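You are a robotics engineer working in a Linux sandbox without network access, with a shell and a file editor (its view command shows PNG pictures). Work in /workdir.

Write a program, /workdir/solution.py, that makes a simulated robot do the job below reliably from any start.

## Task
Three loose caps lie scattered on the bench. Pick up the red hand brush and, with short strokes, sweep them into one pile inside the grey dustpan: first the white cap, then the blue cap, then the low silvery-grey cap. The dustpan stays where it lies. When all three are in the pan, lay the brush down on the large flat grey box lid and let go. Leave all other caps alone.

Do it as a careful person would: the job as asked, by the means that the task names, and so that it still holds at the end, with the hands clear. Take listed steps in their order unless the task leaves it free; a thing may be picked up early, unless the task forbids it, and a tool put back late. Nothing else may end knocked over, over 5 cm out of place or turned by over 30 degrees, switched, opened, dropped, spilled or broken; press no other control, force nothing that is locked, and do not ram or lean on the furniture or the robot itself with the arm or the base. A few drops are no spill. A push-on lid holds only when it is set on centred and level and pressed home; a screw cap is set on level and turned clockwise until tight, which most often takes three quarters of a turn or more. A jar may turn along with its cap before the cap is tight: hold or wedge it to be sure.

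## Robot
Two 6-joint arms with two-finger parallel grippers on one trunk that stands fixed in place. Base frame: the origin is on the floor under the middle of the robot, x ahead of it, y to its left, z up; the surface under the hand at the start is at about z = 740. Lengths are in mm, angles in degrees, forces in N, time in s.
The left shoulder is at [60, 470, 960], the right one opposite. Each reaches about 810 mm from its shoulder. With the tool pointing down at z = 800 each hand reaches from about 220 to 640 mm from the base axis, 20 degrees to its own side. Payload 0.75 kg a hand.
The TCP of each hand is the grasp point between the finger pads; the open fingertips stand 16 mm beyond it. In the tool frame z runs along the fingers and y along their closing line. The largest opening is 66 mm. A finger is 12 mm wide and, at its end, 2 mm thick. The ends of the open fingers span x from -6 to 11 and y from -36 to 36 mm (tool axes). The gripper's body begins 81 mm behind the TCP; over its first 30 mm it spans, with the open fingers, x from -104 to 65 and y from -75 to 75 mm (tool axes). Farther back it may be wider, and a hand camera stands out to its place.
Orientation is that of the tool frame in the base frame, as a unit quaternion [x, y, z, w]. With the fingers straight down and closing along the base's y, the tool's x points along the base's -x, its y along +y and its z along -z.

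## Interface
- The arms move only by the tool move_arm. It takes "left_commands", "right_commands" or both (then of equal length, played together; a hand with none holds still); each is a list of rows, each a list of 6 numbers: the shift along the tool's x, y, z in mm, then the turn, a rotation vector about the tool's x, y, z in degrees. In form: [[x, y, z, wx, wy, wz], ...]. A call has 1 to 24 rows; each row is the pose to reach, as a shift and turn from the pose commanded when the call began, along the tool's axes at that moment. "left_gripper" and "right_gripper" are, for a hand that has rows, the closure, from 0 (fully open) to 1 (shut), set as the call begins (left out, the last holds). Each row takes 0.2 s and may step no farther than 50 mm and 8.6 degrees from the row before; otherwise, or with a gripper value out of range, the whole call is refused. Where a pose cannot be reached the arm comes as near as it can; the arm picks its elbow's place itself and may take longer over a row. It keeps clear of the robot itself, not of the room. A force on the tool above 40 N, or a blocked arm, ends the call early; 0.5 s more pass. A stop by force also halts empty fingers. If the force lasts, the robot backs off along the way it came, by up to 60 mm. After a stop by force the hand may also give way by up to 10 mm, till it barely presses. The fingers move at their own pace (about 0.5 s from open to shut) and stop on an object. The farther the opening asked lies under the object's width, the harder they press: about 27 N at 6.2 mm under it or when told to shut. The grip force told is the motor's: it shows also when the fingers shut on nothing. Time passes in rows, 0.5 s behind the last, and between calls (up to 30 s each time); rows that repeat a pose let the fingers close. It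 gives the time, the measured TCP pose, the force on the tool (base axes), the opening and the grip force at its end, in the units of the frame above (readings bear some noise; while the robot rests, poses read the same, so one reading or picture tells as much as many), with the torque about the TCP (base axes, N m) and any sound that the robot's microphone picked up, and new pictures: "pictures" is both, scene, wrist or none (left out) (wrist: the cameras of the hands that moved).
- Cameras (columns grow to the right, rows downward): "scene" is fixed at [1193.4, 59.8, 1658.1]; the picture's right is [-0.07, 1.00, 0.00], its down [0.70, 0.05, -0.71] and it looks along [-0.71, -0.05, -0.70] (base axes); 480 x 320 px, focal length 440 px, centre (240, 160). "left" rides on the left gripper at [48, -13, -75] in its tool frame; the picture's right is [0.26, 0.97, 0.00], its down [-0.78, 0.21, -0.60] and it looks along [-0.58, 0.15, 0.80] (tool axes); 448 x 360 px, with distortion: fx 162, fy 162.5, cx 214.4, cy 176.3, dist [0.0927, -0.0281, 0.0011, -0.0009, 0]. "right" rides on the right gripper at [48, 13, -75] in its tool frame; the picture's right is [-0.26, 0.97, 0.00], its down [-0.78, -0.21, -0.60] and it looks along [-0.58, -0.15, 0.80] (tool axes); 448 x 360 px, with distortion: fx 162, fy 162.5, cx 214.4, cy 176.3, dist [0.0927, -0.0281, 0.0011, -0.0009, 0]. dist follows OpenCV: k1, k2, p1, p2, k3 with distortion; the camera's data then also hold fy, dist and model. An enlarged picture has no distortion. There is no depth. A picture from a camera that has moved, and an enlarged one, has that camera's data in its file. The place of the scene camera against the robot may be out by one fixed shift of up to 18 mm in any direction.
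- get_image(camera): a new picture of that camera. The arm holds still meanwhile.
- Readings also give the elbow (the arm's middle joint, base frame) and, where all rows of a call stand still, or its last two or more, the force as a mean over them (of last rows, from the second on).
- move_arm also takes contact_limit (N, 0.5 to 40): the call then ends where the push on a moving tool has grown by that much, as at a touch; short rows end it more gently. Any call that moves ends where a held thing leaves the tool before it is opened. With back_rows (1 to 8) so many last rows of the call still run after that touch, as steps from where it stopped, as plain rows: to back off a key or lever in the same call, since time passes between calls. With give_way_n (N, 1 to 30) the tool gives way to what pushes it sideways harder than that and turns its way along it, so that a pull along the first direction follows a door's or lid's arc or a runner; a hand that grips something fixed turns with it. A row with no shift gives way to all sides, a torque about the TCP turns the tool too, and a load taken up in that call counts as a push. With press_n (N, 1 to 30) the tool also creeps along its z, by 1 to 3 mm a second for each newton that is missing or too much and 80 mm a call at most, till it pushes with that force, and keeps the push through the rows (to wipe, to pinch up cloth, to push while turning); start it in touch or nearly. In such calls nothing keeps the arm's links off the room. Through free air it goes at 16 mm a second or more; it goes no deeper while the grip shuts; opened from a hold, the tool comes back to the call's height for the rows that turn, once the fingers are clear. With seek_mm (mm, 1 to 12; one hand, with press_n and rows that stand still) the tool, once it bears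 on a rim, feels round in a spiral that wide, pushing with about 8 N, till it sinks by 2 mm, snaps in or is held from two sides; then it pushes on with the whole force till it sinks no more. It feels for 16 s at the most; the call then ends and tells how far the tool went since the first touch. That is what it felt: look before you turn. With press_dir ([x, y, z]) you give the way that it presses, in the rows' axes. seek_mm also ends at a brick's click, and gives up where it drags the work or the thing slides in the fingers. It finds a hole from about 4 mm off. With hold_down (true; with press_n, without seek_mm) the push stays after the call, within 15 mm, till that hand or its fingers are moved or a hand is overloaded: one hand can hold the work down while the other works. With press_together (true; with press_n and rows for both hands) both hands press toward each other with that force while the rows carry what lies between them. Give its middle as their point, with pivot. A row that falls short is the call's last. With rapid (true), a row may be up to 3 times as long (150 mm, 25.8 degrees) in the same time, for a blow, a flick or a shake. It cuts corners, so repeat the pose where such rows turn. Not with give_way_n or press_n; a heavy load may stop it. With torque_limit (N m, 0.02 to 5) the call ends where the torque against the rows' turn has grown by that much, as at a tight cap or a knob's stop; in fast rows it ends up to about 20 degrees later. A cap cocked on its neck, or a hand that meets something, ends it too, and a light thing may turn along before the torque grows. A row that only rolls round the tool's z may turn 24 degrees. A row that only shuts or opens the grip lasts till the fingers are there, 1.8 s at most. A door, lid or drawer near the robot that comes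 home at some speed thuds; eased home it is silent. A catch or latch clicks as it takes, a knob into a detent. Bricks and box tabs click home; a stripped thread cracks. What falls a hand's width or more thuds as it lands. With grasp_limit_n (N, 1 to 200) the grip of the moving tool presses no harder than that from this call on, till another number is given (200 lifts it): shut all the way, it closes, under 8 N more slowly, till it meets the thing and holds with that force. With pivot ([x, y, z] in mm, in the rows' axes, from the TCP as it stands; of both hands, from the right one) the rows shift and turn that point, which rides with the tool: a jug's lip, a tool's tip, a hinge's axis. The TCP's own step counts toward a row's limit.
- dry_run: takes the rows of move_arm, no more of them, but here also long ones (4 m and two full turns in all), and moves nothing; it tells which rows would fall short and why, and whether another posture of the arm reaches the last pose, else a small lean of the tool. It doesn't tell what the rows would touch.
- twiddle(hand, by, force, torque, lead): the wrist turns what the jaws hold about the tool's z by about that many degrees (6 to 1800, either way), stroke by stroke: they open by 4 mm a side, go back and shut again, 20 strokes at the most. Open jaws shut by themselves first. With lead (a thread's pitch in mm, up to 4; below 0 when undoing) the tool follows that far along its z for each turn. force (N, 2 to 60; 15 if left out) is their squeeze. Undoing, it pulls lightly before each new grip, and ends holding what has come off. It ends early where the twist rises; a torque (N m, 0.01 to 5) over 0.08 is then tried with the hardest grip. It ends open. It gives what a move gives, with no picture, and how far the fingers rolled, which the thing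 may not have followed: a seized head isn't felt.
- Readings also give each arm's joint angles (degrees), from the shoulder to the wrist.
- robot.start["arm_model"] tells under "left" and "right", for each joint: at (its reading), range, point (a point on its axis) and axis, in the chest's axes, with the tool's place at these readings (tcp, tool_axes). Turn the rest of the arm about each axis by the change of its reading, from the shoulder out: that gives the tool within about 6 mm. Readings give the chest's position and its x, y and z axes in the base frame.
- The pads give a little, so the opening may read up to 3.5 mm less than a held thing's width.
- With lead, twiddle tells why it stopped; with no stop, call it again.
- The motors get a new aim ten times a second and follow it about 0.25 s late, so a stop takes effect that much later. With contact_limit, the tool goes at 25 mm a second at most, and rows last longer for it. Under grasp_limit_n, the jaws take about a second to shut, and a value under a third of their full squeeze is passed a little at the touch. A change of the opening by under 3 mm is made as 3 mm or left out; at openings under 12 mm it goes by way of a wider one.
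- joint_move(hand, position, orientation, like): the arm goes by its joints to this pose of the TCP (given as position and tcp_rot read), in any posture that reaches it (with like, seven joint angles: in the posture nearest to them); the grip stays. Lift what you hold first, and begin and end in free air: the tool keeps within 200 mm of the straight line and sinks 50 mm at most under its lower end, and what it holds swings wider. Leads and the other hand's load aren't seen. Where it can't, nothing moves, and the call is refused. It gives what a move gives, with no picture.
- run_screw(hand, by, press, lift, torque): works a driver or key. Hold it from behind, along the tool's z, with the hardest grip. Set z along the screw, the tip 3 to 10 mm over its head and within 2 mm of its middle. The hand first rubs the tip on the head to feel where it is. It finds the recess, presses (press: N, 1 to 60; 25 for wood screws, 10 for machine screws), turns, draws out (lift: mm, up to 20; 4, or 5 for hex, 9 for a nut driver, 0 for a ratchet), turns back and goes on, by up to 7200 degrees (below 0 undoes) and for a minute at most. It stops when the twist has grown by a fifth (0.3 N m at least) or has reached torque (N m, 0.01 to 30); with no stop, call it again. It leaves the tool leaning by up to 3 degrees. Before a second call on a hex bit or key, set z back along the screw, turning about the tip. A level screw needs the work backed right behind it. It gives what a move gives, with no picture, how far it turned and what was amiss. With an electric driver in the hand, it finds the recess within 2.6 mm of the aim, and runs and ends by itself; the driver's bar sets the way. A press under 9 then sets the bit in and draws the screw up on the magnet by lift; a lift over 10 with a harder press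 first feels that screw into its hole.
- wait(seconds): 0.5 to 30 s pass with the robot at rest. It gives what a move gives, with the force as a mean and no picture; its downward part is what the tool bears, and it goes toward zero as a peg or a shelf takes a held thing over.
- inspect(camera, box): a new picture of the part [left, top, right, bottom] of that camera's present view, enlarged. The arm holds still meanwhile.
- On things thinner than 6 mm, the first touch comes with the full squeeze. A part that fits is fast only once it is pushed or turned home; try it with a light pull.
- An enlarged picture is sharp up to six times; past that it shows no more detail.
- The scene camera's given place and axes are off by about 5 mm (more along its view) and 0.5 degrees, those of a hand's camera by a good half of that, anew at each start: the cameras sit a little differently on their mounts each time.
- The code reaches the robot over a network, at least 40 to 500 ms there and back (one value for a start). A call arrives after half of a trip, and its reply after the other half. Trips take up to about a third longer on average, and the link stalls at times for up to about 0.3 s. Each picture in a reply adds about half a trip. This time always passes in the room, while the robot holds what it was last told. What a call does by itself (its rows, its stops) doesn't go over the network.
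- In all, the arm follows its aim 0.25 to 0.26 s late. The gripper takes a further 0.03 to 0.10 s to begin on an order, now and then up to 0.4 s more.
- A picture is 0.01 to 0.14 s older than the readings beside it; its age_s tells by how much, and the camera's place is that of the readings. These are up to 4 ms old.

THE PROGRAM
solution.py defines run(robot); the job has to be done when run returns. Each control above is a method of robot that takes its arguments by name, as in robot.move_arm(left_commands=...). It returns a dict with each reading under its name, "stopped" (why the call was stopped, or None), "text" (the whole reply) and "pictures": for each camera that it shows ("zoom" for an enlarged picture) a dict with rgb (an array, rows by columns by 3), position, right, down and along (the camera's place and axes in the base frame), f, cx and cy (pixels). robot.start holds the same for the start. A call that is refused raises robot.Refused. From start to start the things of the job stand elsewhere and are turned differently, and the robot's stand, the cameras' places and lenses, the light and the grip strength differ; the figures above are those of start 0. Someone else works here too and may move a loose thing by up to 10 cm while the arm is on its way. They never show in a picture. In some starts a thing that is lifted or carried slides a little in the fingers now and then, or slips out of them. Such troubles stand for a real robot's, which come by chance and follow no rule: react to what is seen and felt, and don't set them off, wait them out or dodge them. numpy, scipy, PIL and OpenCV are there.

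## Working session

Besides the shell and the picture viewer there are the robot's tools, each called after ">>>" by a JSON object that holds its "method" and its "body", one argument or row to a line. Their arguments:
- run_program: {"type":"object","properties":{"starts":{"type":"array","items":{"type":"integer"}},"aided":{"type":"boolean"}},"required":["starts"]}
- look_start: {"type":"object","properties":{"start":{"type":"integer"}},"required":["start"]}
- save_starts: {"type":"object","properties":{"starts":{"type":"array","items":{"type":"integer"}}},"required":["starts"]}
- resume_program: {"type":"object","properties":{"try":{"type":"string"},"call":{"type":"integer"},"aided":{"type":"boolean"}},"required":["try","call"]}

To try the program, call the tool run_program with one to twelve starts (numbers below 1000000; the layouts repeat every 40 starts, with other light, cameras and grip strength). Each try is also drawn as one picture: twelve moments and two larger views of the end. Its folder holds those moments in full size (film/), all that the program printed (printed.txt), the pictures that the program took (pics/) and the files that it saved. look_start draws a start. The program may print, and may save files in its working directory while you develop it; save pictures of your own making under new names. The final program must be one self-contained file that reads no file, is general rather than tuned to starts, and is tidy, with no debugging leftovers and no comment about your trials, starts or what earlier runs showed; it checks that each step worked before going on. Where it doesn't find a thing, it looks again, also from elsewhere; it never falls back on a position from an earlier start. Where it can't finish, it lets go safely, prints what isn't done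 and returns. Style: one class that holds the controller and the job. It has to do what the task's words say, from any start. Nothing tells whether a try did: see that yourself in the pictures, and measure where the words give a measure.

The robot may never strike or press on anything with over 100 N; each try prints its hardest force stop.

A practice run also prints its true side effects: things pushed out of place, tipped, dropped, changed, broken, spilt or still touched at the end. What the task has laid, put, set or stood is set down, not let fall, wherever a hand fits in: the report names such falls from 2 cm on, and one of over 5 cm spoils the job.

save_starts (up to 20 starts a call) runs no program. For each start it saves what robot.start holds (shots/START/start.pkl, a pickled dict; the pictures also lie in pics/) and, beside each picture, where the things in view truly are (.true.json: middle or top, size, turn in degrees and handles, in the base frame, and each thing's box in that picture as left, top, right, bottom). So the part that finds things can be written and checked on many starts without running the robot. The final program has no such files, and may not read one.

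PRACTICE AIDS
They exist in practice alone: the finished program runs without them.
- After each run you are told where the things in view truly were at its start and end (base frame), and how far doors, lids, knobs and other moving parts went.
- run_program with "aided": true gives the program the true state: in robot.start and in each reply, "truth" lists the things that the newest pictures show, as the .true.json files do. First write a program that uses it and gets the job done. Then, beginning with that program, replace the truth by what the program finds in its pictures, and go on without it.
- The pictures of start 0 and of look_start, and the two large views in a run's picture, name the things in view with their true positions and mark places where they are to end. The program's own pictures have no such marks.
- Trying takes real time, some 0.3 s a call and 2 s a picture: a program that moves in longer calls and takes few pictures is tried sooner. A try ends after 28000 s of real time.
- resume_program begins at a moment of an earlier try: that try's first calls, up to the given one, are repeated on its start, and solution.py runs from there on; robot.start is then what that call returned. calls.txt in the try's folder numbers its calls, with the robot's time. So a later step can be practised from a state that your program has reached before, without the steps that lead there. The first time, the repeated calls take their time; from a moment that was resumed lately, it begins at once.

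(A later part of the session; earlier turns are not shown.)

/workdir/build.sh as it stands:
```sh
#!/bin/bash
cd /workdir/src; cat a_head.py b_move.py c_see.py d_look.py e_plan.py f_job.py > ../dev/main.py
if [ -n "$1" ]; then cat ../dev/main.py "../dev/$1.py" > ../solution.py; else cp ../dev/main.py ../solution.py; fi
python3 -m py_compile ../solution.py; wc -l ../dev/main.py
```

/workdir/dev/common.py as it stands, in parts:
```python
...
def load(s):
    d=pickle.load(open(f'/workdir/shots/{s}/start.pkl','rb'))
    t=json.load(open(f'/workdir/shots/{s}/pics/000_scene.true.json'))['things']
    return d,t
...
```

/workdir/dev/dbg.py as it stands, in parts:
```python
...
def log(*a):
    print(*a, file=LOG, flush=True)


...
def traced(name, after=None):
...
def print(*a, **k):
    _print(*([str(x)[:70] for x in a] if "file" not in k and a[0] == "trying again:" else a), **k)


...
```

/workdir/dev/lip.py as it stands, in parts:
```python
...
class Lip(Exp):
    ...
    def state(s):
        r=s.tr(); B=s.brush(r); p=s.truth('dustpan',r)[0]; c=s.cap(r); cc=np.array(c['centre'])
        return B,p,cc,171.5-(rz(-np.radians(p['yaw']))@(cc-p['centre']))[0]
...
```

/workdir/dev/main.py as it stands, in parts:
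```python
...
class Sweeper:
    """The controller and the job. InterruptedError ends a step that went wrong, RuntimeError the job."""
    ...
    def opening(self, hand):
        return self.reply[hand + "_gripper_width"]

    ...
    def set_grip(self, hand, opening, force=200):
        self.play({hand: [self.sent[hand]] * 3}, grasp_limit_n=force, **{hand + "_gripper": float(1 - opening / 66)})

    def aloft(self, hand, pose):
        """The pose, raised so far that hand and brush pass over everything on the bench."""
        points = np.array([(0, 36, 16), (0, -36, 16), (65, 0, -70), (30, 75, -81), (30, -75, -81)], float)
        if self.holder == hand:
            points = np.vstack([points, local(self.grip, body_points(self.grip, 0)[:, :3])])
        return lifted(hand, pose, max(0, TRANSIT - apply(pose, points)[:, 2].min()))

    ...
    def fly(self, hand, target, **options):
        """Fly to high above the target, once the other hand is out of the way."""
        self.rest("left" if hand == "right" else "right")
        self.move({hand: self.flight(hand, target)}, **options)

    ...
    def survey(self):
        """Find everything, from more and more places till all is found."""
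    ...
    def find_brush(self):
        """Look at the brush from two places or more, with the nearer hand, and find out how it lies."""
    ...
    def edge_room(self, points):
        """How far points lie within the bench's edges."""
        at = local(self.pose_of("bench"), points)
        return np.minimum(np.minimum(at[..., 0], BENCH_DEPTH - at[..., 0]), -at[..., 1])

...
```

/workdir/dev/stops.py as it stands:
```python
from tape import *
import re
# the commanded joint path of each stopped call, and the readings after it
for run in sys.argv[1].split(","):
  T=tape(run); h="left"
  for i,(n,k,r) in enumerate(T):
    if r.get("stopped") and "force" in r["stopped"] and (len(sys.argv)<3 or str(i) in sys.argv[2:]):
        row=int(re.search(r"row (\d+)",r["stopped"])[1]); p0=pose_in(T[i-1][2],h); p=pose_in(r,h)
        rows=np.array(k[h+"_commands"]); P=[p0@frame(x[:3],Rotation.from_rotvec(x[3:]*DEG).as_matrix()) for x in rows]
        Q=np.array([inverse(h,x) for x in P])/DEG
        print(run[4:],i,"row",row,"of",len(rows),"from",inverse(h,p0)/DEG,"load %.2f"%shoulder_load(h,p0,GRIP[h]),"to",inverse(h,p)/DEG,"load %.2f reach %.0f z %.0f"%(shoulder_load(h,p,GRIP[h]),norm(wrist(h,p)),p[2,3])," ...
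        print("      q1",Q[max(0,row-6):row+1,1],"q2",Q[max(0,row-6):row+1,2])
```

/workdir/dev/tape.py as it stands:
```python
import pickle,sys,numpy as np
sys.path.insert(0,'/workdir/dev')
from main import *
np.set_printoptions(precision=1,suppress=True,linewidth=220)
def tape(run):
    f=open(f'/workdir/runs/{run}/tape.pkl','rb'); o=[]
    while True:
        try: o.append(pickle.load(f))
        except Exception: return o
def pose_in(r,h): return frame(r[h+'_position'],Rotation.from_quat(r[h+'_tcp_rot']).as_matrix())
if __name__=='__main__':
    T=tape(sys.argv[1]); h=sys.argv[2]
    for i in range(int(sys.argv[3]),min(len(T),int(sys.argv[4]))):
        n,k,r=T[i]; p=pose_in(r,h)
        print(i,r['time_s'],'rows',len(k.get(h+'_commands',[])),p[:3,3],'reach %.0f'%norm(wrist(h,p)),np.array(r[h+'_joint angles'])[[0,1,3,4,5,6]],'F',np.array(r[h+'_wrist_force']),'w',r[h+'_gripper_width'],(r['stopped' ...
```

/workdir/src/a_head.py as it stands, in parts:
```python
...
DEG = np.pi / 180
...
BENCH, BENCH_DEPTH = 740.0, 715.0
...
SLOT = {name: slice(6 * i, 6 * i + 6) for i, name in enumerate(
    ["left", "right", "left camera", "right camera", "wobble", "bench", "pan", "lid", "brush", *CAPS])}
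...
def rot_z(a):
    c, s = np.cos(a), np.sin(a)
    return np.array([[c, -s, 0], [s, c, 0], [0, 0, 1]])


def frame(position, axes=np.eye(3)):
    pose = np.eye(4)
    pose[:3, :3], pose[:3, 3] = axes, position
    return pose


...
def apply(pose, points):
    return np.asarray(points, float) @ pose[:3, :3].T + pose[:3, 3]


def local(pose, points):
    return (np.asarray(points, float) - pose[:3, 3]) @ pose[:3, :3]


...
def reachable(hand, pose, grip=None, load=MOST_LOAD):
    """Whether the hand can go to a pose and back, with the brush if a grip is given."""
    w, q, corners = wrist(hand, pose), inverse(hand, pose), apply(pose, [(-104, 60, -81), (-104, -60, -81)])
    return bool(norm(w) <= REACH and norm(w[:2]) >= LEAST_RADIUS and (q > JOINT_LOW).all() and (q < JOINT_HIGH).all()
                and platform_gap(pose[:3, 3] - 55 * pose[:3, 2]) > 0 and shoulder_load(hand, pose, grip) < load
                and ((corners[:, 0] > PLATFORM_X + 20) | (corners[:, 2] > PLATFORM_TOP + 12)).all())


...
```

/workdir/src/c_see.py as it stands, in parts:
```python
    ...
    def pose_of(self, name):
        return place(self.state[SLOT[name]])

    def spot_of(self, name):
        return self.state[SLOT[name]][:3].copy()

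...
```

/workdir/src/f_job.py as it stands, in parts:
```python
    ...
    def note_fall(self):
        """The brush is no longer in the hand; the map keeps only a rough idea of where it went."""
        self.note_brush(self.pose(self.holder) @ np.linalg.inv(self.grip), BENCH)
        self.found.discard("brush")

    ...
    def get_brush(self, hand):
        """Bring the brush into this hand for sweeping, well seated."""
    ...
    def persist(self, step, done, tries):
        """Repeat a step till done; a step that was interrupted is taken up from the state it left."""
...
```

>>> {"method": "run_program", "body": {
  "starts": [300,301,302,303,304,305,306,307,308,309,310,312],
  "aided": true
}}

```text
start 300: the program ran to its end; ended at 351 s after 123 calls; force stops 0; side effects: none; picture: runs/063_start300/film.png
truly, at the start (base frame, mm): hand brush middle [267.0, -292.0, 779.0], turned 79.0 degrees; ribbed cap middle [559.0, 12.0, 753.0], turned -64.0 degrees; dustpan middle [484.0, 256.0, 772.0], turned -82.0 degrees; ribbed cap middle [361.0, 12.0, 753.0], turned -98.0 degrees; short-shot cap middle [276.0, 103.0, 748.0], turned -24.0 degrees; packing box lid middle [504.0, -228.0, 749.0], turned 103.0 degrees
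truly, at the end (base frame, mm): hand brush middle [502.0, -222.0, 797.0], turned 118.0 degrees; ribbed cap middle [486.0, 226.0, 757.0], turned -59.0 degrees; dustpan middle [484.0, 256.0, 772.0], turned -82.0 degrees; ribbed cap middle [440.0, 190.0, 757.0], turned -91.0 degrees; short-shot cap middle [492.0, 167.0, 753.0], turned 4.0 degrees; packing box lid middle [504.0, -228.0, 749.0], turned 103.0 degrees; marker pen middle [440.0, -650.0, 749.0], turned -70.0 degrees; sponge middle [540.0, -640.0, 756.0]
truly, parts that move: mould release spray button slides from 0 (shut) to 3 (open) mm: -0 at the start, -0 to -0 on the way, -0 at the end; mould cleaner spray button slides from 0 (shut) to 3 (open) mm: -0 at the start, -0 to -0 on the way, -0 at the end
calls 123 swept 3 laid True wall 272

start 301: the program ran to its end; ended at 960 s after 338 calls; force stops 0; side effects: none; picture: runs/063_start301/film.png
truly, at the start (base frame, mm): hand brush middle [328.0, -228.0, 779.0], turned 104.0 degrees; ribbed cap middle [610.0, 97.0, 753.0], turned -142.0 degrees; dustpan middle [551.0, 448.0, 772.0], turned 176.0 degrees; ribbed cap middle [334.0, 55.0, 753.0], turned -105.0 degrees; short-shot cap middle [344.0, 168.0, 748.0], turned -177.0 degrees; packing box lid middle [522.0, -320.0, 749.0], turned 88.0 degrees
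truly, at the end (base frame, mm): hand brush middle [518.0, -313.0, 797.0], turned 104.0 degrees; ribbed cap middle [521.0, 445.0, 757.0], turned -126.0 degrees; dustpan middle [555.0, 448.0, 772.0], turned 177.0 degrees; ribbed cap middle [484.0, 392.0, 757.0], turned -134.0 degrees; short-shot cap middle [464.0, 446.0, 753.0], turned 144.0 degrees; packing box lid middle [522.0, -320.0, 749.0], turned 88.0 degrees; marker pen middle [440.0, -600.0, 749.0], turned -70.0 degrees; sponge middle [540.0, -590.0, 756.0]
truly, parts that move: mould release spray button slides from 0 (shut) to 3 (open) mm: -0 at the start, -0 to -0 on the way, -0 at the end; mould cleaner spray button slides from 0 (shut) to 3 (open) mm: -0 at the start, -0 to -0 on the way, -0 at the end; power off button slides from 0 (shut) to 3 (open) mm: -0 at the start, -0 to -0 on the way, -0 at the end; power on button slides from 0 (shut) to 3 (open) mm: -0 at the start, -0 to -0 on the way, -0 at the end; emergency stop button slides from 0 (shut) to 6 (open) mm: 0 at the start, 0 to 0 on the way, 0 at the end
trying again: the brush isn't where it was
calls 338 swept 3 laid True wall 748

start 302: the program ran to its end; ended at 543 s after 210 calls; force stops 0; side effects: none; picture: runs/063_start302/film.png
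truly, at the start (base frame, mm): hand brush middle [424.0, -251.0, 779.0], turned -97.0 degrees; ribbed cap middle [584.0, 71.0, 753.0], turned 178.0 degrees; dustpan middle [616.0, 387.0, 772.0], turned -160.0 degrees; ribbed cap middle [410.0, 91.0, 753.0], turned -116.0 degrees; short-shot cap middle [310.0, 151.0, 748.0], turned 83.0 degrees; packing box lid middle [590.0, -240.0, 749.0], turned -90.0 degrees
truly, at the end (base frame, mm): hand brush middle [585.0, -243.0, 797.0], turned 105.0 degrees; ribbed cap middle [593.0, 375.0, 757.0], turned 174.0 degrees; dustpan middle [622.0, 391.0, 772.0], turned -158.0 degrees; ribbed cap middle [587.0, 308.0, 757.0], turned -118.0 degrees; short-shot cap middle [544.0, 346.0, 753.0], turned 43.0 degrees; packing box lid middle [590.0, -240.0, 749.0], turned -90.0 degrees; marker pen middle [490.0, -600.0, 749.0], turned -70.0 degrees; sponge middle [590.0, -590.0, 756.0]
truly, parts that move: right bench drawer slides from 0 (shut) to 360 (open) mm: 0 at the start, 0 to 0 on the way, 0 at the end; mould cleaner spray button slides from 0 (shut) to 3 (open) mm: -0 at the start, -0 to -0 on the way, -0 at the end; left bench drawer slides from 0 (shut) to 360 (open) mm: 0 at the start, 0 to 0 on the way, 0 at the end
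calls 210 swept 3 laid True wall 413

start 303: the program ran to its end; ended at 496 s after 166 calls; force stops 0; side effects: none; picture: runs/063_start303/film.png
truly, at the start (base frame, mm): hand brush middle [361.0, -357.0, 779.0], turned 1.0 degrees; ribbed cap middle [597.0, 28.0, 753.0], turned 47.0 degrees; dustpan middle [688.0, 329.0, 772.0], turned 134.0 degrees; ribbed cap middle [433.0, -5.0, 753.0], turned 146.0 degrees; short-shot cap middle [315.0, 100.0, 748.0], turned 93.0 degrees; packing box lid middle [640.0, -290.0, 749.0], turned -90.0 degrees
truly, at the end (base frame, mm): hand brush middle [635.0, -295.0, 797.0], turned -120.0 degrees; ribbed cap middle [686.0, 330.0, 757.0], turned 29.0 degrees; dustpan middle [700.0, 320.0, 772.0], turned 136.0 degrees; ribbed cap middle [629.0, 337.0, 757.0], turned 140.0 degrees; short-shot cap middle [657.0, 387.0, 753.0], turned 170.0 degrees; packing box lid middle [640.0, -290.0, 749.0], turned -90.0 degrees; marker pen middle [540.0, -650.0, 749.0], turned -70.0 degrees
truly, parts that move: right bench drawer slides from 0 (shut) to 360 (open) mm: 0 at the start, 0 to 0 on the way, 0 at the end; left bench drawer slides from 0 (shut) to 360 (open) mm: 0 at the start, 0 to 0 on the way, 0 at the end; mould release spray button slides from 0 (shut) to 3 (open) mm: -0 at the start, -0 to -0 on the way, -0 at the end
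calls 166 swept 3 laid True wall 408

start 304: the program ran to its end; ended at 821 s after 323 calls; force stops 1, the hardest at 40 N; side effects: none; picture: runs/063_start304/film.png
truly, at the start (base frame, mm): hand brush middle [319.0, -437.0, 779.0], turned 44.0 degrees; ribbed cap middle [661.0, -135.0, 753.0], turned -69.0 degrees; dustpan middle [678.0, 148.0, 772.0], turned 114.0 degrees; ribbed cap middle [432.0, -140.0, 753.0], turned 133.0 degrees; short-shot cap middle [323.0, -49.0, 748.0], turned 171.0 degrees; packing box lid middle [610.0, -477.0, 749.0], turned 85.0 degrees; left bench drawer middle [383.0, 0.0, 616.0], slid to 0.0 (shut 0.0, open 360.0)
truly, at the end (base frame, mm): hand brush middle [609.0, -468.0, 797.0], turned 100.0 degrees; ribbed cap middle [662.0, 161.0, 757.0], turned -75.0 degrees; dustpan middle [678.0, 148.0, 772.0], turned 114.0 degrees; ribbed cap middle [612.0, 190.0, 757.0], turned 149.0 degrees; short-shot cap middle [661.0, 220.0, 753.0], turned 134.0 degrees; packing box lid middle [610.0, -477.0, 749.0], turned 85.0 degrees
truly, parts that move: left bench drawer slides from 0 (shut) to 360 (open) mm: 0 at the start, 0 to 0 on the way, 0 at the end; right bench drawer slides from 0 (shut) to 360 (open) mm: 0 at the start, 0 to 0 on the way, 0 at the end; mould cleaner spray button slides from 0 (shut) to 3 (open) mm: -0 at the start, -0 to -0 on the way, -0 at the end; rust guard spray button slides from 0 (shut) to 3 (open) mm: -0 at the start, -0 to -0 on the way, -0 at the end
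trying again: stopped in row 8 (left hand): the force on the tool passed its limit a
calls 323 swept 3 laid True wall 566

start 305: the program ran to its end; ended at 531 s after 144 calls; force stops 0; side effects: none; picture: runs/063_start305/film.png
truly, at the start (base frame, mm): hand brush middle [320.0, -291.0, 779.0], turned 32.0 degrees; ribbed cap middle [614.0, 99.0, 753.0], turned -161.0 degrees; dustpan middle [604.0, 387.0, 772.0], turned 165.0 degrees; ribbed cap middle [400.0, 110.0, 753.0], turned -90.0 degrees; short-shot cap middle [293.0, 202.0, 748.0], turned -39.0 degrees; packing box lid middle [590.0, -190.0, 749.0], turned -90.0 degrees
truly, at the end (base frame, mm): hand brush middle [588.0, -191.0, 797.0], turned -119.0 degrees; ribbed cap middle [592.0, 401.0, 757.0], turned -154.0 degrees; dustpan middle [604.0, 387.0, 772.0], turned 165.0 degrees; ribbed cap middle [541.0, 368.0, 757.0], turned -104.0 degrees; short-shot cap middle [541.0, 425.0, 752.0], turned -53.0 degrees; packing box lid middle [590.0, -190.0, 749.0], turned -90.0 degrees; marker pen middle [490.0, -550.0, 749.0], turned -70.0 degrees; sponge middle [590.0, -540.0, 756.0]
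truly, parts that move: mould release spray button slides from 0 (shut) to 3 (open) mm: -0 at the start, -0 to -0 on the way, -0 at the end; mould cleaner spray button slides from 0 (shut) to 3 (open) mm: -0 at the start, -0 to -0 on the way, -0 at the end; right bench drawer slides from 0 (shut) to 360 (open) mm: 0 at the start, 0 to 0 on the way, 0 at the end; power off button slides from 0 (shut) to 3 (open) mm: -0 at the start, -0 to -0 on the way, -0 at the end; power on button slides from 0 (shut) to 3 (open) mm: -0 at the start, -0 to -0 on the way, -0 at the end; emergency stop button slides from 0 (shut) to 6 (open) mm: 0 at the start, 0 to 0 on the way, 0 at the end
calls 144 swept 3 laid True wall 387

start 306: the program ran to its end; ended at 714 s after 297 calls; force stops 0; side effects: none; picture: runs/063_start306/film.png
truly, at the start (base frame, mm): hand brush middle [322.0, -224.0, 779.0], turned -153.0 degrees; ribbed cap middle [600.0, 56.0, 753.0], turned 179.0 degrees; dustpan middle [664.0, 377.0, 772.0], turned 129.0 degrees; ribbed cap middle [409.0, 62.0, 753.0], turned 161.0 degrees; short-shot cap middle [256.0, 132.0, 748.0], turned 152.0 degrees; packing box lid middle [590.0, -240.0, 749.0], turned -90.0 degrees
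truly, at the end (base frame, mm): hand brush middle [590.0, -234.0, 797.0], turned 106.0 degrees; ribbed cap middle [645.0, 390.0, 757.0], turned -163.0 degrees; dustpan middle [665.0, 376.0, 772.0], turned 129.0 degrees; ribbed cap middle [589.0, 403.0, 757.0], turned -151.0 degrees; short-shot cap middle [625.0, 447.0, 753.0], turned -157.0 degrees; packing box lid middle [590.0, -240.0, 749.0], turned -90.0 degrees; marker pen middle [490.0, -600.0, 749.0], turned -70.0 degrees; sponge middle [590.0, -590.0, 756.0]
truly, parts that move: right bench drawer slides from 0 (shut) to 360 (open) mm: 0 at the start, 0 to 0 on the way, 0 at the end; mould cleaner spray button slides from 0 (shut) to 3 (open) mm: -0 at the start, -0 to -0 on the way, -0 at the end; left bench drawer slides from 0 (shut) to 360 (open) mm: 0 at the start, 0 to 0 on the way, 0 at the end
calls 297 swept 3 laid True wall 515

start 307: the program ran to its end; ended at 610 s after 210 calls; force stops 0; side effects: none; picture: runs/063_start307/film.png
truly, at the start (base frame, mm): hand brush middle [292.0, -346.0, 779.0], turned 54.0 degrees; ribbed cap middle [592.0, -13.0, 753.0], turned 91.0 degrees; dustpan middle [524.0, 424.0, 772.0], turned -159.0 degrees; ribbed cap middle [385.0, 61.0, 753.0], turned 124.0 degrees; short-shot cap middle [310.0, 160.0, 748.0], turned 127.0 degrees; packing box lid middle [561.0, -237.0, 749.0], turned 80.0 degrees; left bench drawer middle [333.0, 200.0, 616.0], slid to 0.0 (shut 0.0, open 360.0)
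truly, at the end (base frame, mm): hand brush middle [561.0, -236.0, 797.0], turned 96.0 degrees; ribbed cap middle [504.0, 404.0, 757.0], turned 104.0 degrees; dustpan middle [524.0, 424.0, 772.0], turned -159.0 degrees; ribbed cap middle [498.0, 346.0, 757.0], turned 89.0 degrees; short-shot cap middle [451.0, 382.0, 753.0], turned 93.0 degrees; packing box lid middle [561.0, -237.0, 749.0], turned 80.0 degrees; marker pen middle [490.0, -600.0, 749.0], turned -70.0 degrees; sponge middle [590.0, -590.0, 756.0]
truly, parts that move: left bench drawer slides from 0 (shut) to 360 (open) mm: 0 at the start, 0 to 0 on the way, 0 at the end; right bench drawer slides from 0 (shut) to 360 (open) mm: 0 at the start, 0 to 0 on the way, 0 at the end; mould cleaner spray button slides from 0 (shut) to 3 (open) mm: -0 at the start, -0 to -0 on the way, -0 at the end; mould release spray button slides from 0 (shut) to 3 (open) mm: -0 at the start, -0 to -0 on the way, -0 at the end
calls 210 swept 3 laid True wall 457

start 308: the program ran to its end; ended at 379 s after 127 calls; force stops 0; side effects: none; picture: runs/063_start308/film.png
truly, at the start (base frame, mm): hand brush middle [325.0, -144.0, 779.0], turned 28.0 degrees; ribbed cap middle [650.0, 112.0, 753.0], turned -116.0 degrees; dustpan middle [607.0, 429.0, 772.0], turned -112.0 degrees; ribbed cap middle [405.0, 121.0, 753.0], turned 59.0 degrees; short-shot cap middle [313.0, 202.0, 748.0], turned -100.0 degrees; packing box lid middle [590.0, -190.0, 749.0], turned -90.0 degrees
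truly, at the end (base frame, mm): hand brush middle [589.0, -189.0, 797.0], turned -119.0 degrees; ribbed cap middle [578.0, 404.0, 757.0], turned -98.0 degrees; dustpan middle [608.0, 429.0, 772.0], turned -112.0 degrees; ribbed cap middle [614.0, 354.0, 757.0], turned 60.0 degrees; short-shot cap middle [545.0, 359.0, 753.0], turned -73.0 degrees; packing box lid middle [590.0, -190.0, 749.0], turned -90.0 degrees; marker pen middle [490.0, -550.0, 749.0], turned -70.0 degrees; sponge middle [590.0, -540.0, 756.0]
truly, parts that move: mould release spray button slides from 0 (shut) to 3 (open) mm: -0 at the start, -0 to -0 on the way, -0 at the end; mould cleaner spray button slides from 0 (shut) to 3 (open) mm: -0 at the start, -0 to -0 on the way, -0 at the end; right bench drawer slides from 0 (shut) to 360 (open) mm: 0 at the start, 0 to 0 on the way, 0 at the end; power off button slides from 0 (shut) to 3 (open) mm: -0 at the start, -0 to -0 on the way, -0 at the end; power on button slides from 0 (shut) to 3 (open) mm: -0 at the start, -0 to -0 on the way, -0 at the end; emergency stop button slides from 0 (shut) to 6 (open) mm: 0 at the start, 0 to 0 on the way, 0 at the end
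calls 127 swept 3 laid True wall 300

start 309: the program ran to its end; ended at 557 s after 189 calls; force stops 0; side effects: none; picture: runs/063_start309/film.png
truly, at the start (base frame, mm): hand brush middle [327.0, -217.0, 779.0], turned -86.0 degrees; ribbed cap middle [639.0, -80.0, 753.0], turned 114.0 degrees; dustpan middle [679.0, 266.0, 772.0], turned 174.0 degrees; ribbed cap middle [413.0, 7.0, 753.0], turned -140.0 degrees; short-shot cap middle [342.0, 103.0, 748.0], turned -65.0 degrees; packing box lid middle [584.0, -324.0, 749.0], turned -88.0 degrees
truly, at the end (base frame, mm): hand brush middle [589.0, -324.0, 797.0], turned 108.0 degrees; ribbed cap middle [656.0, 268.0, 757.0], turned 123.0 degrees; dustpan middle [688.0, 266.0, 772.0], turned 175.0 degrees; ribbed cap middle [642.0, 209.0, 757.0], turned -150.0 degrees; short-shot cap middle [602.0, 250.0, 753.0], turned -78.0 degrees; packing box lid middle [584.0, -324.0, 749.0], turned -88.0 degrees; marker pen middle [490.0, -650.0, 749.0], turned -70.0 degrees; sponge middle [590.0, -640.0, 756.0]
truly, parts that move: mould cleaner spray button slides from 0 (shut) to 3 (open) mm: -0 at the start, -0 to -0 on the way, -0 at the end; mould release spray button slides from 0 (shut) to 3 (open) mm: -0 at the start, -0 to -0 on the way, -0 at the end; rust guard spray button slides from 0 (shut) to 3 (open) mm: -0 at the start, -0 to -0 on the way, -0 at the end
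trying again: a pose was out of reach
calls 189 swept 3 laid True wall 416

start 310: the program ran to its end; ended at 615 s after 176 calls; force stops 0; side effects: none; picture: runs/063_start310/film.png
truly, at the start (base frame, mm): hand brush middle [266.0, -277.0, 779.0], turned 71.0 degrees; ribbed cap middle [556.0, -84.0, 753.0], turned 59.0 degrees; dustpan middle [611.0, 285.0, 772.0], turned 121.0 degrees; ribbed cap middle [380.0, 3.0, 753.0], turned 20.0 degrees; short-shot cap middle [320.0, 110.0, 748.0], turned 33.0 degrees; packing box lid middle [561.0, -350.0, 749.0], turned -90.0 degrees
truly, at the end (base frame, mm): hand brush middle [559.0, -348.0, 797.0], turned 106.0 degrees; ribbed cap middle [601.0, 300.0, 757.0], turned 48.0 degrees; dustpan middle [613.0, 282.0, 772.0], turned 121.0 degrees; ribbed cap middle [553.0, 332.0, 757.0], turned 13.0 degrees; short-shot cap middle [596.0, 371.0, 753.0], turned 70.0 degrees; packing box lid middle [561.0, -350.0, 749.0], turned -90.0 degrees; marker pen middle [490.0, -650.0, 749.0], turned -70.0 degrees; sponge middle [590.0, -640.0, 756.0]
truly, parts that move: right bench drawer slides from 0 (shut) to 360 (open) mm: 0 at the start, 0 to 0 on the way, 0 at the end; mould cleaner spray button slides from 0 (shut) to 3 (open) mm: -0 at the start, -0 to -0 on the way, -0 at the end; rust guard spray button slides from 0 (shut) to 3 (open) mm: -0 at the start, -0 to -0 on the way, -0 at the end
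calls 176 swept 3 laid True wall 460

start 312: the program ran to its end; ended at 470 s after 167 calls; force stops 0; side effects: none; picture: runs/063_start312/film.png
truly, at the start (base frame, mm): hand brush middle [350.0, -178.0, 770.0], turned -116.0 degrees; ribbed cap middle [575.0, -25.0, 753.0], turned -38.0 degrees; dustpan middle [442.0, 395.0, 772.0], turned -16.0 degrees; ribbed cap middle [359.0, 72.0, 753.0], turned -126.0 degrees; short-shot cap middle [229.0, 154.0, 748.0], turned -159.0 degrees; packing box lid middle [540.0, -240.0, 749.0], turned -90.0 degrees
truly, at the end (base frame, mm): hand brush middle [534.0, -235.0, 797.0], turned 105.0 degrees; ribbed cap middle [467.0, 383.0, 757.0], turned -7.0 degrees; dustpan middle [442.0, 395.0, 772.0], turned -16.0 degrees; ribbed cap middle [502.0, 435.0, 757.0], turned -118.0 degrees; short-shot cap middle [524.0, 383.0, 753.0], turned -158.0 degrees; packing box lid middle [540.0, -240.0, 749.0], turned -90.0 degrees; marker pen middle [440.0, -600.0, 749.0], turned -70.0 degrees; sponge middle [540.0, -590.0, 756.0]
truly, parts that move: mould release spray button slides from 0 (shut) to 3 (open) mm: -0 at the start, -0 to -0 on the way, -0 at the end; mould cleaner spray button slides from 0 (shut) to 3 (open) mm: -0 at the start, -0 to -0 on the way, -0 at the end
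calls 167 swept 3 laid True wall 369
```

```bash
cd /workdir; ls runs/063_start300; cat runs/063_start300/printed.txt | head; head -5 runs/063_start300/calls.txt; grep -n -B3 -A6 "STOPPED\|raised" runs/063_start304/log.txt runs/063_start309/log.txt | cut -c1-190; python3 dev/stops.py 063_start304
```

```text
calls.txt
film
film.png
log.txt
pics
printed.txt
solution.py
tape.pkl
calls 123 swept 3 laid True wall 272
1 2.2 s move_arm
2 3.9 s move_arm
3 6.9 s move_arm
4 10.8 s move_arm
5 12.8 s move_arm
runs/063_start304/log.txt-215-[254 664s] put brush[360 120]/75/r0/z0 e[3 4]/0.0
runs/063_start304/log.txt-216-[255 666s] look left {'pan': True, 'bench': True, 'lid': None}
runs/063_start304/log.txt-217-[255 666s] track_caps []
runs/063_start304/log.txt:218:   STOPPED 256 stopped in row 8 (left hand): the force on the too
runs/063_start304/log.txt:219:[256 668s] look raised stopped in row 8 (left hand): the force 
runs/063_start304/log.txt:220:[256 668s] find_cap raised stopped in row 8 (left hand): the force 
runs/063_start304/log.txt-221-[257 674s] look left {'pan': True, 'bench': True, 'lid': None}
runs/063_start304/log.txt-222-[257 674s] check_brush left True brush[358 115]/76/r0/z1 e[ 1 -1]/0.7
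runs/063_start304/log.txt-223-[263 686s] settle 1/2
runs/063_start304/log.txt-224-[263 686s] take left w 21.7 seat 1/2
runs/063_start304/log.txt-225-[264 687s] look left {'pan': True, 'bench': True, 'lid': None}
runs/063_start304/log.txt-226-[264 687s] track_caps ['blue']
--
runs/063_start309/log.txt-74-[84 272s] track_caps ['blue']
runs/063_start309/log.txt-75-[84 272s] find_cap blue[436 213] e[-10  -5] pan[503 280]/-6 e[-6 -4]/0.1 age 0 seat 5/6 w 21.6 OFF along -6 side 1
runs/063_start309/log.txt-76-[84 272s] next_stroke blue at [-59.2 -73.1] dir 32 turn 38 L 25.0 hold [  1.  92.   3. -28.]  price 7.0
runs/063_start309/log.txt:77:[86 278s] sweep_stroke raised a pose was out of reach
runs/063_start309/log.txt-78-[87 281s] look left {'pan': True, 'bench': None, 'lid': None}
runs/063_start309/log.txt-79-[87 281s] track_caps ['blue']
runs/063_start309/log.txt-80-[87 281s] find_cap blue[438 216] e[-8 -2] pan[503 280]/-6 e[-6 -4]/0.1 age 0 seat 5/6 w 21.6
runs/063_start309/log.txt-81-[87 281s] next_stroke blue at [-57.6 -70. ] dir 24 turn 30 L 20.0 hold [  1.  92.   3. -14.]  price 6.9
runs/063_start309/log.txt-82-[89 288s] sweep_stroke 
runs/063_start309/log.txt-83-[90 291s] look left {'pan': True, 'bench': None, 'lid': None}
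start304 256 row 8 of 14 from [ 34.5  49.3  36.8 -32.6  80.1  66.8] load 11.52 to [ 24.6  47.6  36.6 -11.7  67.9  24.6] load 11.86 reach 591 z 976 F [17.1 -8.9  6.3]
      q1 [46.5 46.3 46.  45.8 45.6 45.4 45.2] q2 [35.9 35.9 35.8 35.7 35.6 35.5 35.4]
```

```bash
cd /workdir/runs; for d in 04[5-9]* 05[0-7]* 06[2-3]*; do if [ -f $d/log.txt ]; then n=$(grep -c "find_brush.*r\(90\|-90\|180\)" $d/log.txt); l=$(grep -c "left the hand" $d/printed.txt); if [ "$n" != 0 -o "$l" != 0 ]; then echo "$d toppled-looks $n slips $l: $(grep -h 'stopping\|CRASH' $d/printed.txt | cut -c1-70) $(tail -1 $d/printed.txt)"; fi; fi; done; ls -d 04[5-9]* 05[0-7]* 06[2-3]* | wc -l; cat ../dev/tput.py | head -60; du -sh /workdir/runs; df -h /workdir | tail -1
```

```text
045_start128 toppled-looks 4 slips 0:  ['  File "solution.py", line 1536, in persist', '    raise RuntimeError("too many tries")', 'RuntimeError: too many tries']
045_start140 toppled-looks 1 slips 0:  turn_over b[657 400  18] y-37 p0 r90 -> ['  File "solution.py", line 1397, in turn_over', '    raise RuntimeError("no hand reaches the toppled brush")', 'RuntimeError: no hand reaches the toppled brush']
045_start152 toppled-looks 1 slips 0:  turn_over b[457  90  69] y-12 p3 r179 -> ['  File "solution.py", line 1397, in turn_over', '    raise RuntimeError("no hand reaches the toppled brush")', 'RuntimeError: no hand reaches the toppled brush']
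046_start128 toppled-looks 11 slips 0:  turn_over b[443 157  69] y-29 p3 r179 -> b[454  65   0] y-90 p-0 r0
046_start139 toppled-looks 5 slips 0:  ['  File "solution.py", line 1536, in persist', '    raise RuntimeError("too many tries")', 'RuntimeError: too many tries']
047_start128 toppled-looks 8 slips 0:  ['  File "solution.py", line 232, in draw_in', '    count = int(np.ceil(norm(path[-1][:3, 3] - goal[:3, 3]) / 38))', 'ValueError: cannot convert float NaN to integer']
047_start139 toppled-looks 4 slips 0:  ['  File "solution.py", line 1537, in persist', '    raise RuntimeError("too many tries")', 'RuntimeError: too many tries']
048_start128 toppled-looks 11 slips 0:  turn_over b[409  68  69] y-45 p3 r180 -> b[456  65   0] y-89 p0 r-0
048_start139 toppled-looks 5 slips 0:  ['  File "solution.py", line 1540, in persist', '    raise RuntimeError("too many tries")', 'RuntimeError: too many tries']
050_start121 toppled-looks 8 slips 0:  turn_over b[493 181  69] y-32 p3 r-179 -> b[519 101   0] y15 p0 r0
050_start139 toppled-looks 4 slips 0:  ['  File "solution.py", line 518, in play', '    raise InterruptedError(stopped or "a pose was out of reach")', 'InterruptedError: a pose was out of reach']
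050_start152 toppled-looks 2 slips 0:  ['  File "solution.py", line 1564, in persist', '    raise RuntimeError("too many tries")', 'RuntimeError: too many tries']
051_start215 toppled-looks 1 slips 0:  calls 223 swept 3 laid True wall 490
051_start218 toppled-looks 5 slips 0: stopping: too many tries; not done: the white cap isn't in the pan, th calls 326 swept 0 laid False wall 1036
051_start232 toppled-looks 1 slips 1:  calls 282 swept 3 laid True wall 652
051_start236 toppled-looks 1 slips 0:  calls 252 swept 3 laid True wall 591
053_start257 toppled-looks 7 slips 2: stopping: too many tries; not done: the brush isn't on the lid calls 325 swept 3 laid False wall 772
053_start265 toppled-looks 2 slips 2: stopping: not found: brush; not done: the grey cap isn't in the pan, t calls 275 swept 2 laid False wall 636
053_start275 toppled-looks 1 slips 0:  calls 240 swept 3 laid True wall 683
054_start257 toppled-looks 4 slips 1:  calls 164 swept 0 laid False wall 288
054_start275 toppled-looks 3 slips 0:  calls 197 swept 0 laid False wall 304
056_start285 toppled-looks 8 slips 3:  calls 857 swept 3 laid True wall 1345
056_start294 toppled-looks 1 slips 0:  calls 298 swept 3 laid True wall 607
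057_start157 toppled-looks 8 slips 0: stopping: too many tries; not done: the white cap isn't in the pan, th calls 89 swept 0 laid False wall 313
062_start84 toppled-looks 1 slips 1:  calls 489 swept 3 laid True wall 988
063_start301 toppled-looks 3 slips 0:  calls 338 swept 3 laid True wall 748
78


# ---- debugging footer
import pickle, time, traceback
np.set_printoptions(precision=1, suppress=True, linewidth=220)
LOG = open("log.txt", "w")


def log(*a):
    print(*a, file=LOG, flush=True)


class Tape:
    def __init__(s, robot):
        s.robot, s.start, s.Refused, s.n, s.pics = robot, robot.start, robot.Refused, 0, 0
        s.file = open("tape.pkl", "wb"); pickle.dump(("start", {}, dict(robot.start)), s.file)
        s.truth = []
        s.note(robot.start)

    def note(s, r):
        if r.get("truth"): s.truth = r["truth"]

    def __getattr__(s, name):
        def call(**k):
            r = getattr(s.robot, name)(**k); s.n += 1
            pickle.dump((name, k, dict(r, state=s.me.state.copy(), holder=s.me.holder)), s.file); s.file.flush(); s.note(r)
            if r.get("stopped"): log("   STOPPED", s.n, r["stopped"][:50])
            return r
        return call


def true_of(truth, name, near):
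    kinds = {"white": "ribbed cap", "blue": "ribbed cap", "grey": "short-shot cap", "pan": "dustpan", "lid": "packing box lid", "brush": "hand brush"}
    c = [t for t in truth if t["name"] == kinds.get(name)]
    if not c: return None
    t = min(c, key=lambda t: norm(np.array(t.get("centre", t.get("top")))[:2] - near[:2]))
    p, a = np.array(t.get("centre", t.get("top")), float), t.get("yaw", 0) * DEG
    if name == "pan": p, a = p + 171.5 * way(a), a + np.pi
    return p, a


def err(self, name):
    v = self.state[SLOT[name]]; t = true_of(self.robot.truth, name, v)
    o = f"{name}{v[:2].round().astype(int)}"
    if name not in CAPS: o += f"/{wrap(v[3]) / DEG:.0f}"
    if name == "brush": o += f"/r{v[5] / DEG:.0f}/z{v[2] - BENCH:.0f}"
    if t is not None:
        o += f" e{(v[:2] - t[0][:2]).round().astype(int)}"
        if name not in CAPS: o += f"/{wrap((v[3] - t[1]) * (2 if name == 'lid' else 1)) / DEG / (2 if name == 'lid' else 1):.1f}"
    return o


def traced(name, after=None):
    inner = getattr(Sweeper, name)

    def outer(self, *a, **k):
        try:
            r = inner(self, *a, **k)
        except Exception as e:
            log(f"[{self.robot.n} {self.reply['time_s']:.0f}s] {name} raised {str(e)[:40]}"); raise
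8.2G	/workdir/runs
/dev/vda        252G   11G   71G  13% /
```

```bash
cd /workdir/runs; grep -v "look \|track_caps" 063_start301/log.txt | grep -n -B6 -A22 -m1 "r90\|r-90\|r180" | cut -c1-170; echo; grep -v "look \|track_caps" 056_start285/log.txt | grep -B4 -A3 "left the hand" | cut -c1-170; sed -n '/^def run/,$p' ../dev/tput.py
```

```text
10-   offs [ 0.1  0.1  0.   3.1  0.6 -0.1  0.7 -0.3 -0.2 -2.8 -1.8 -2.1]
11-[9 39s] check_brush right True brush[ 335 -232]/103/r0/z-0 e[ 7 -4]/-0.7
12-[13 48s] take right w 34.3 seat 0/0
13-[24 68s] put brush[400 -60]/0/r0/z0 e[  8 -99]/1.0
14-[27 80s] check_brush left False brush[400 -60]/0/r0/z0 e[  8 -99]/1.0
15-[27 80s] take raised the brush isn't where it was
16:[31 96s] search_brush True brush[393  95]/-3/r90/z17 e[ 1 56]/-1.6
17-[31 96s] find_brush brush[393  95]/-3/r90/z17 e[ 1 56]/-1.6
18-[34 111s] check_brush left True brush[397  96]/-2/r90/z16 e[ 5 57]/-1.4
19-[48 152s] search_brush True brush[499 102]/-80/r90/z18 e[40  7]/2.1
20-[48 152s] find_brush brush[499 102]/-80/r90/z18 e[40  7]/2.1
21-[50 157s] check_brush left True brush[499 104]/-80/r90/z18 e[40  9]/2.1
22-[61 182s] search_brush True brush[434  88]/-79/r180/z70 e[ 3 -2]/2.0
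23-[61 182s] find_brush brush[434  88]/-79/r180/z70 e[ 3 -2]/2.0
24-[63 188s] check_brush left True brush[433  86]/-80/r180/z70 e[ 2 -4]/1.5
25-[76 226s] search_brush True brush[472 150]/46/r0/z-0 e[-1 -3]/0.1
26-[76 226s] find_brush brush[472 150]/46/r0/z-0 e[-1 -3]/0.1
27-[77 229s] check_brush left True brush[472 150]/46/r0/z-1 e[-1 -3]/-0.1
28-[83 242s] settle 0/0
29-[83 242s] take left w 21.6 seat 0/0
30-[84 244s] find_cap white[605  94] e[-5 -3] pan[378 461]/-3 e[-2  1]/0.6 age 4 seat 1/2 w 21.6
31-[84 244s] next_stroke white at [ 248.5 -353.4] dir 102 turn 105 L 85.0 hold [  1.  92.   3. -14.]  price 17.5
32-[86 253s] sweep_stroke 
33-[87 256s] find_cap white[596 178] e[ 2 -2] pan[378 461]/-3 e[-2  1]/0.6 age 5 seat 1/2 w 21.6 OFF along -1 side -9
34-[87 256s] next_stroke white at [ 235.  -270.2] dir 177 turn 180 L 95.0 hold [ -1.  60.   3. -14.]  price 15.9
35-[89 266s] sweep_stroke 
36-[90 269s] find_cap white[505 177] e[ 2 -7] pan[378 461]/-3 e[-2  1]/0.6 age 6 seat -1/2 w 21.6 OFF along -4 side 6
37-[91 273s] find_pan pan[380 457]/-3 e[ 0 -3]/0.7
38-[92 276s] find_cap white[505 177] e[ 2 -7] pan[380 457]/-3 e[ 0 -3]/0.7 age 1 seat 2/2 w 21.6

[698 1504s] next_stroke grey at [-21.7  49.1] dir 108 turn -38 L 105.0 hold [  1. 120.  25. -28.]  price 6.6
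[700 1513s] sweep_stroke 
[701 1516s] find_cap grey[714 265] e[ 1 -6] pan[728 214]/146 e[ 0 -7]/-1.3 age 0 seat 6/12 w 21.6 OFF along -5 side -30
   STOPPED 703 stopped in row 6 (left hand): the held thing left 
[703 1521s] put raised the brush left the hand
[705 1528s] search_brush [(5, 90), (12, -90), (104, 180)]
[705 1528s] find_brush brush[331 160]/3/r180/z69 e[-1 -3]/-0.1
[707 1534s] check_brush left True brush[330 160]/3/r180/z70 e[-2 -3]/0.3
def run(robot):
    t = time.time(); s = Sweeper(Tape(robot)); s.robot.me = s
    try:
        s.work()
    except Exception:
        log(traceback.format_exc()); print("CRASH", traceback.format_exc().splitlines()[-3:])
    print(f"calls {s.robot.n} swept {len(s.swept)} laid {s.laid} wall {time.time() - t:.0f}")


def work(self):
    self.survey(); rng = np.random.default_rng(1)
    def cycle():
        self.get_brush("left")
        near = frame([rng.uniform(300, 560), rng.uniform(-50, 520), BENCH], rot_z(rng.uniform(-2, 2)))
        self.put(self.free_spot([("left", self.grip)], near))
    for _ in range(9):
        try: cycle()
        except InterruptedError as e: print("trying again:", e)
Sweeper.work = work
```

```bash
cd /workdir; python3 - <<'E'
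import pickle
f=open('runs/063_start301/tape.pkl','rb'); n=0
while True:
    try: name,k,r=pickle.load(f)
    except EOFError: break
    if n in (0,31,61): print(n,[t for t in r.get('truth',[]) if 'brush' in t['name']])
    n+=1
E
cat dev/replay.py; cat dev/mont.py
```

```text
0 [{'name': 'hand brush', 'centre': [328.0, -228.0, 779.0], 'size': [284.0, 36.0, 78.0], 'yaw': 104.0, 'tilt': 0, 'foot_top_z': [740.0, 818.0], 'handles': [[348.0, -310.0, 803.0]]}]
31 [{'name': 'hand brush', 'centre': [392.0, 39.0, 770.0], 'size': [284.0, 36.0, 78.0], 'yaw': -1.0, 'tilt': 177, 'foot_top_z': [723.0, 818.0], 'handles': [[306.0, 40.0, 751.0]]}]
61 [{'name': 'hand brush', 'centre': [431.0, 90.0, 770.0], 'size': [284.0, 36.0, 78.0], 'yaw': -81.0, 'tilt': 177, 'foot_top_z': [723.0, 818.0], 'handles': [[418.0, 175.0, 751.0]]}]
from tape import *
from PIL import Image
class End(Exception): pass
class Replay:
    class Refused(Exception): pass
    def __init__(s,T,upto): s.T,s.n,s.upto,s.start=T,0,upto,T[0][2]
    def __getattr__(s,name):
        def call(**k):
            if s.n>=s.upto: raise End
            s.n+=1; return s.T[s.n][2]
        return call
def upto(run,n):
    """The sweeper just before call n+1 is sent."""
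    T=tape(run); s=Sweeper(Replay(T,n))
    try: s.work()
    except End: pass
    return s,T
def overlay(s,view,names,rgb,Z=3,state=None):
    state=s.state if state is None else state
    im=cv2.resize(rgb,None,fx=Z,fy=Z,interpolation=cv2.INTER_CUBIC); cam=s.camera(view,state)
    for name in names:
        pose=place(state[SLOT[name]])
        if name in CAPS: pts=np.array([29*way(a)+[0,0,CAPS[name]] for a in np.arange(0,6.28,0.3)])
        else: pts=edge_samples(name,local(pose,cam[:3,3]))[0]
        for p in project(view.lens,cam,apply(pose,pts)): cv2.circle(im,tuple(np.rint((p+0.5)*Z).astype(int).tolist()),2,(0,255,0),-1)
    return im
def show(*ims): Image.fromarray(np.hstack(ims)).save("/workdir/pics/z.png")
import sys,glob
from PIL import Image, ImageDraw
run=sys.argv[1]; cols=int(sys.argv[2]); fs=[]
for a in sys.argv[3:]: fs+=sorted(glob.glob(f'/workdir/runs/{run}/pics/{a}*.png'))
ims=[Image.open(f).convert('RGB') for f in fs]
w=max(i.size[0] for i in ims);h=max(i.size[1] for i in ims)
M=Image.new('RGB',(w*cols,h*((len(ims)+cols-1)//cols)))
for k,i in enumerate(ims):
    ImageDraw.Draw(i).text((2,2),fs[k].split('/')[-1],fill=(255,255,0)); M.paste(i,((k%cols)*w,(k//cols)*h))
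M.save('/workdir/pics/z.png')
```

```bash
cd /workdir/dev; cp dbg.py tdrop.py; cat >> tdrop.py <<'E'


def brush_truth(self):
    t = [t for t in self.robot.truth if t["name"] == "hand brush"]
    if not t: return "no truth"
    t = t[0]; h = np.array(t["handles"][0]); pan = self.pose_of("pan")
    return (f"true tilt {t['tilt']} yaw {t['yaw']:.0f} centre z {t['centre'][2] - BENCH:.0f} handle z {h[2] - BENCH:.0f} in pan frame c{local(pan, t['centre'])[:2].round()} h{local(pan, h)[:2].round()}"
            f" est r{self.state[SLOT['brush']][5] / DEG:.0f} p{self.state[SLOT['brush']][4] / DEG:.0f} handle err {(apply(self.pose_of('brush'), (-84, 0, 63)) - h).round()}")


traced("find_brush", lambda self, r: "@@ " + brush_truth(self))
traced("turn_over", lambda self, r, *a: "@@")
traced("roll_over", lambda self, r, *a: f"@@ {r}")
traced("clasp", lambda self, r, hand, *a, **k: f"@@ {hand} w {self.opening(hand):.1f} " + brush_truth(self))


def work(self):
    self.survey(); rng = np.random.default_rng(int(self.spot_of("pan")[0] * 1000)); good = 0
    for trial in range(6):
        try:
            self.persist(lambda: self.get_brush("left"), lambda: self.holder == "left", 6)
        except RuntimeError as e:
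            log("@@ FAILED", e); print("failed:", e); break
        good = trial
        if trial == 5: break
        for _ in range(2000):
            at = apply(self.pose_of("pan"), (rng.uniform(-80, 330), rng.uniform(-200, 200), 0)) * [1, 1, 0] + [0, 0, BENCH]
            brush = frame(at, rot_z(rng.uniform(-np.pi, np.pi))) @ frame([-30, 0, 0])
            pose = self.aloft("left", brush @ self.grip)
            if self.edge_room(apply(brush, [(-60, 0, 0), (30, 0, 0), (130, 0, 0)])).min() > 60 and reachable("left", pose, self.grip): break
        try:
            self.fly("left", pose)
            log("@@ DROP", self.robot.n, local(self.pose_of("pan"), at)[:2].round())
            self.set_grip("left", 30)
        except InterruptedError: pass
        if self.holder: self.note_fall()
    print("recovered", good, "of", good + (good < 5))
Sweeper.work = work
E
cd ..; ./build.sh tdrop
```

```text
1701 ../dev/main.py
```

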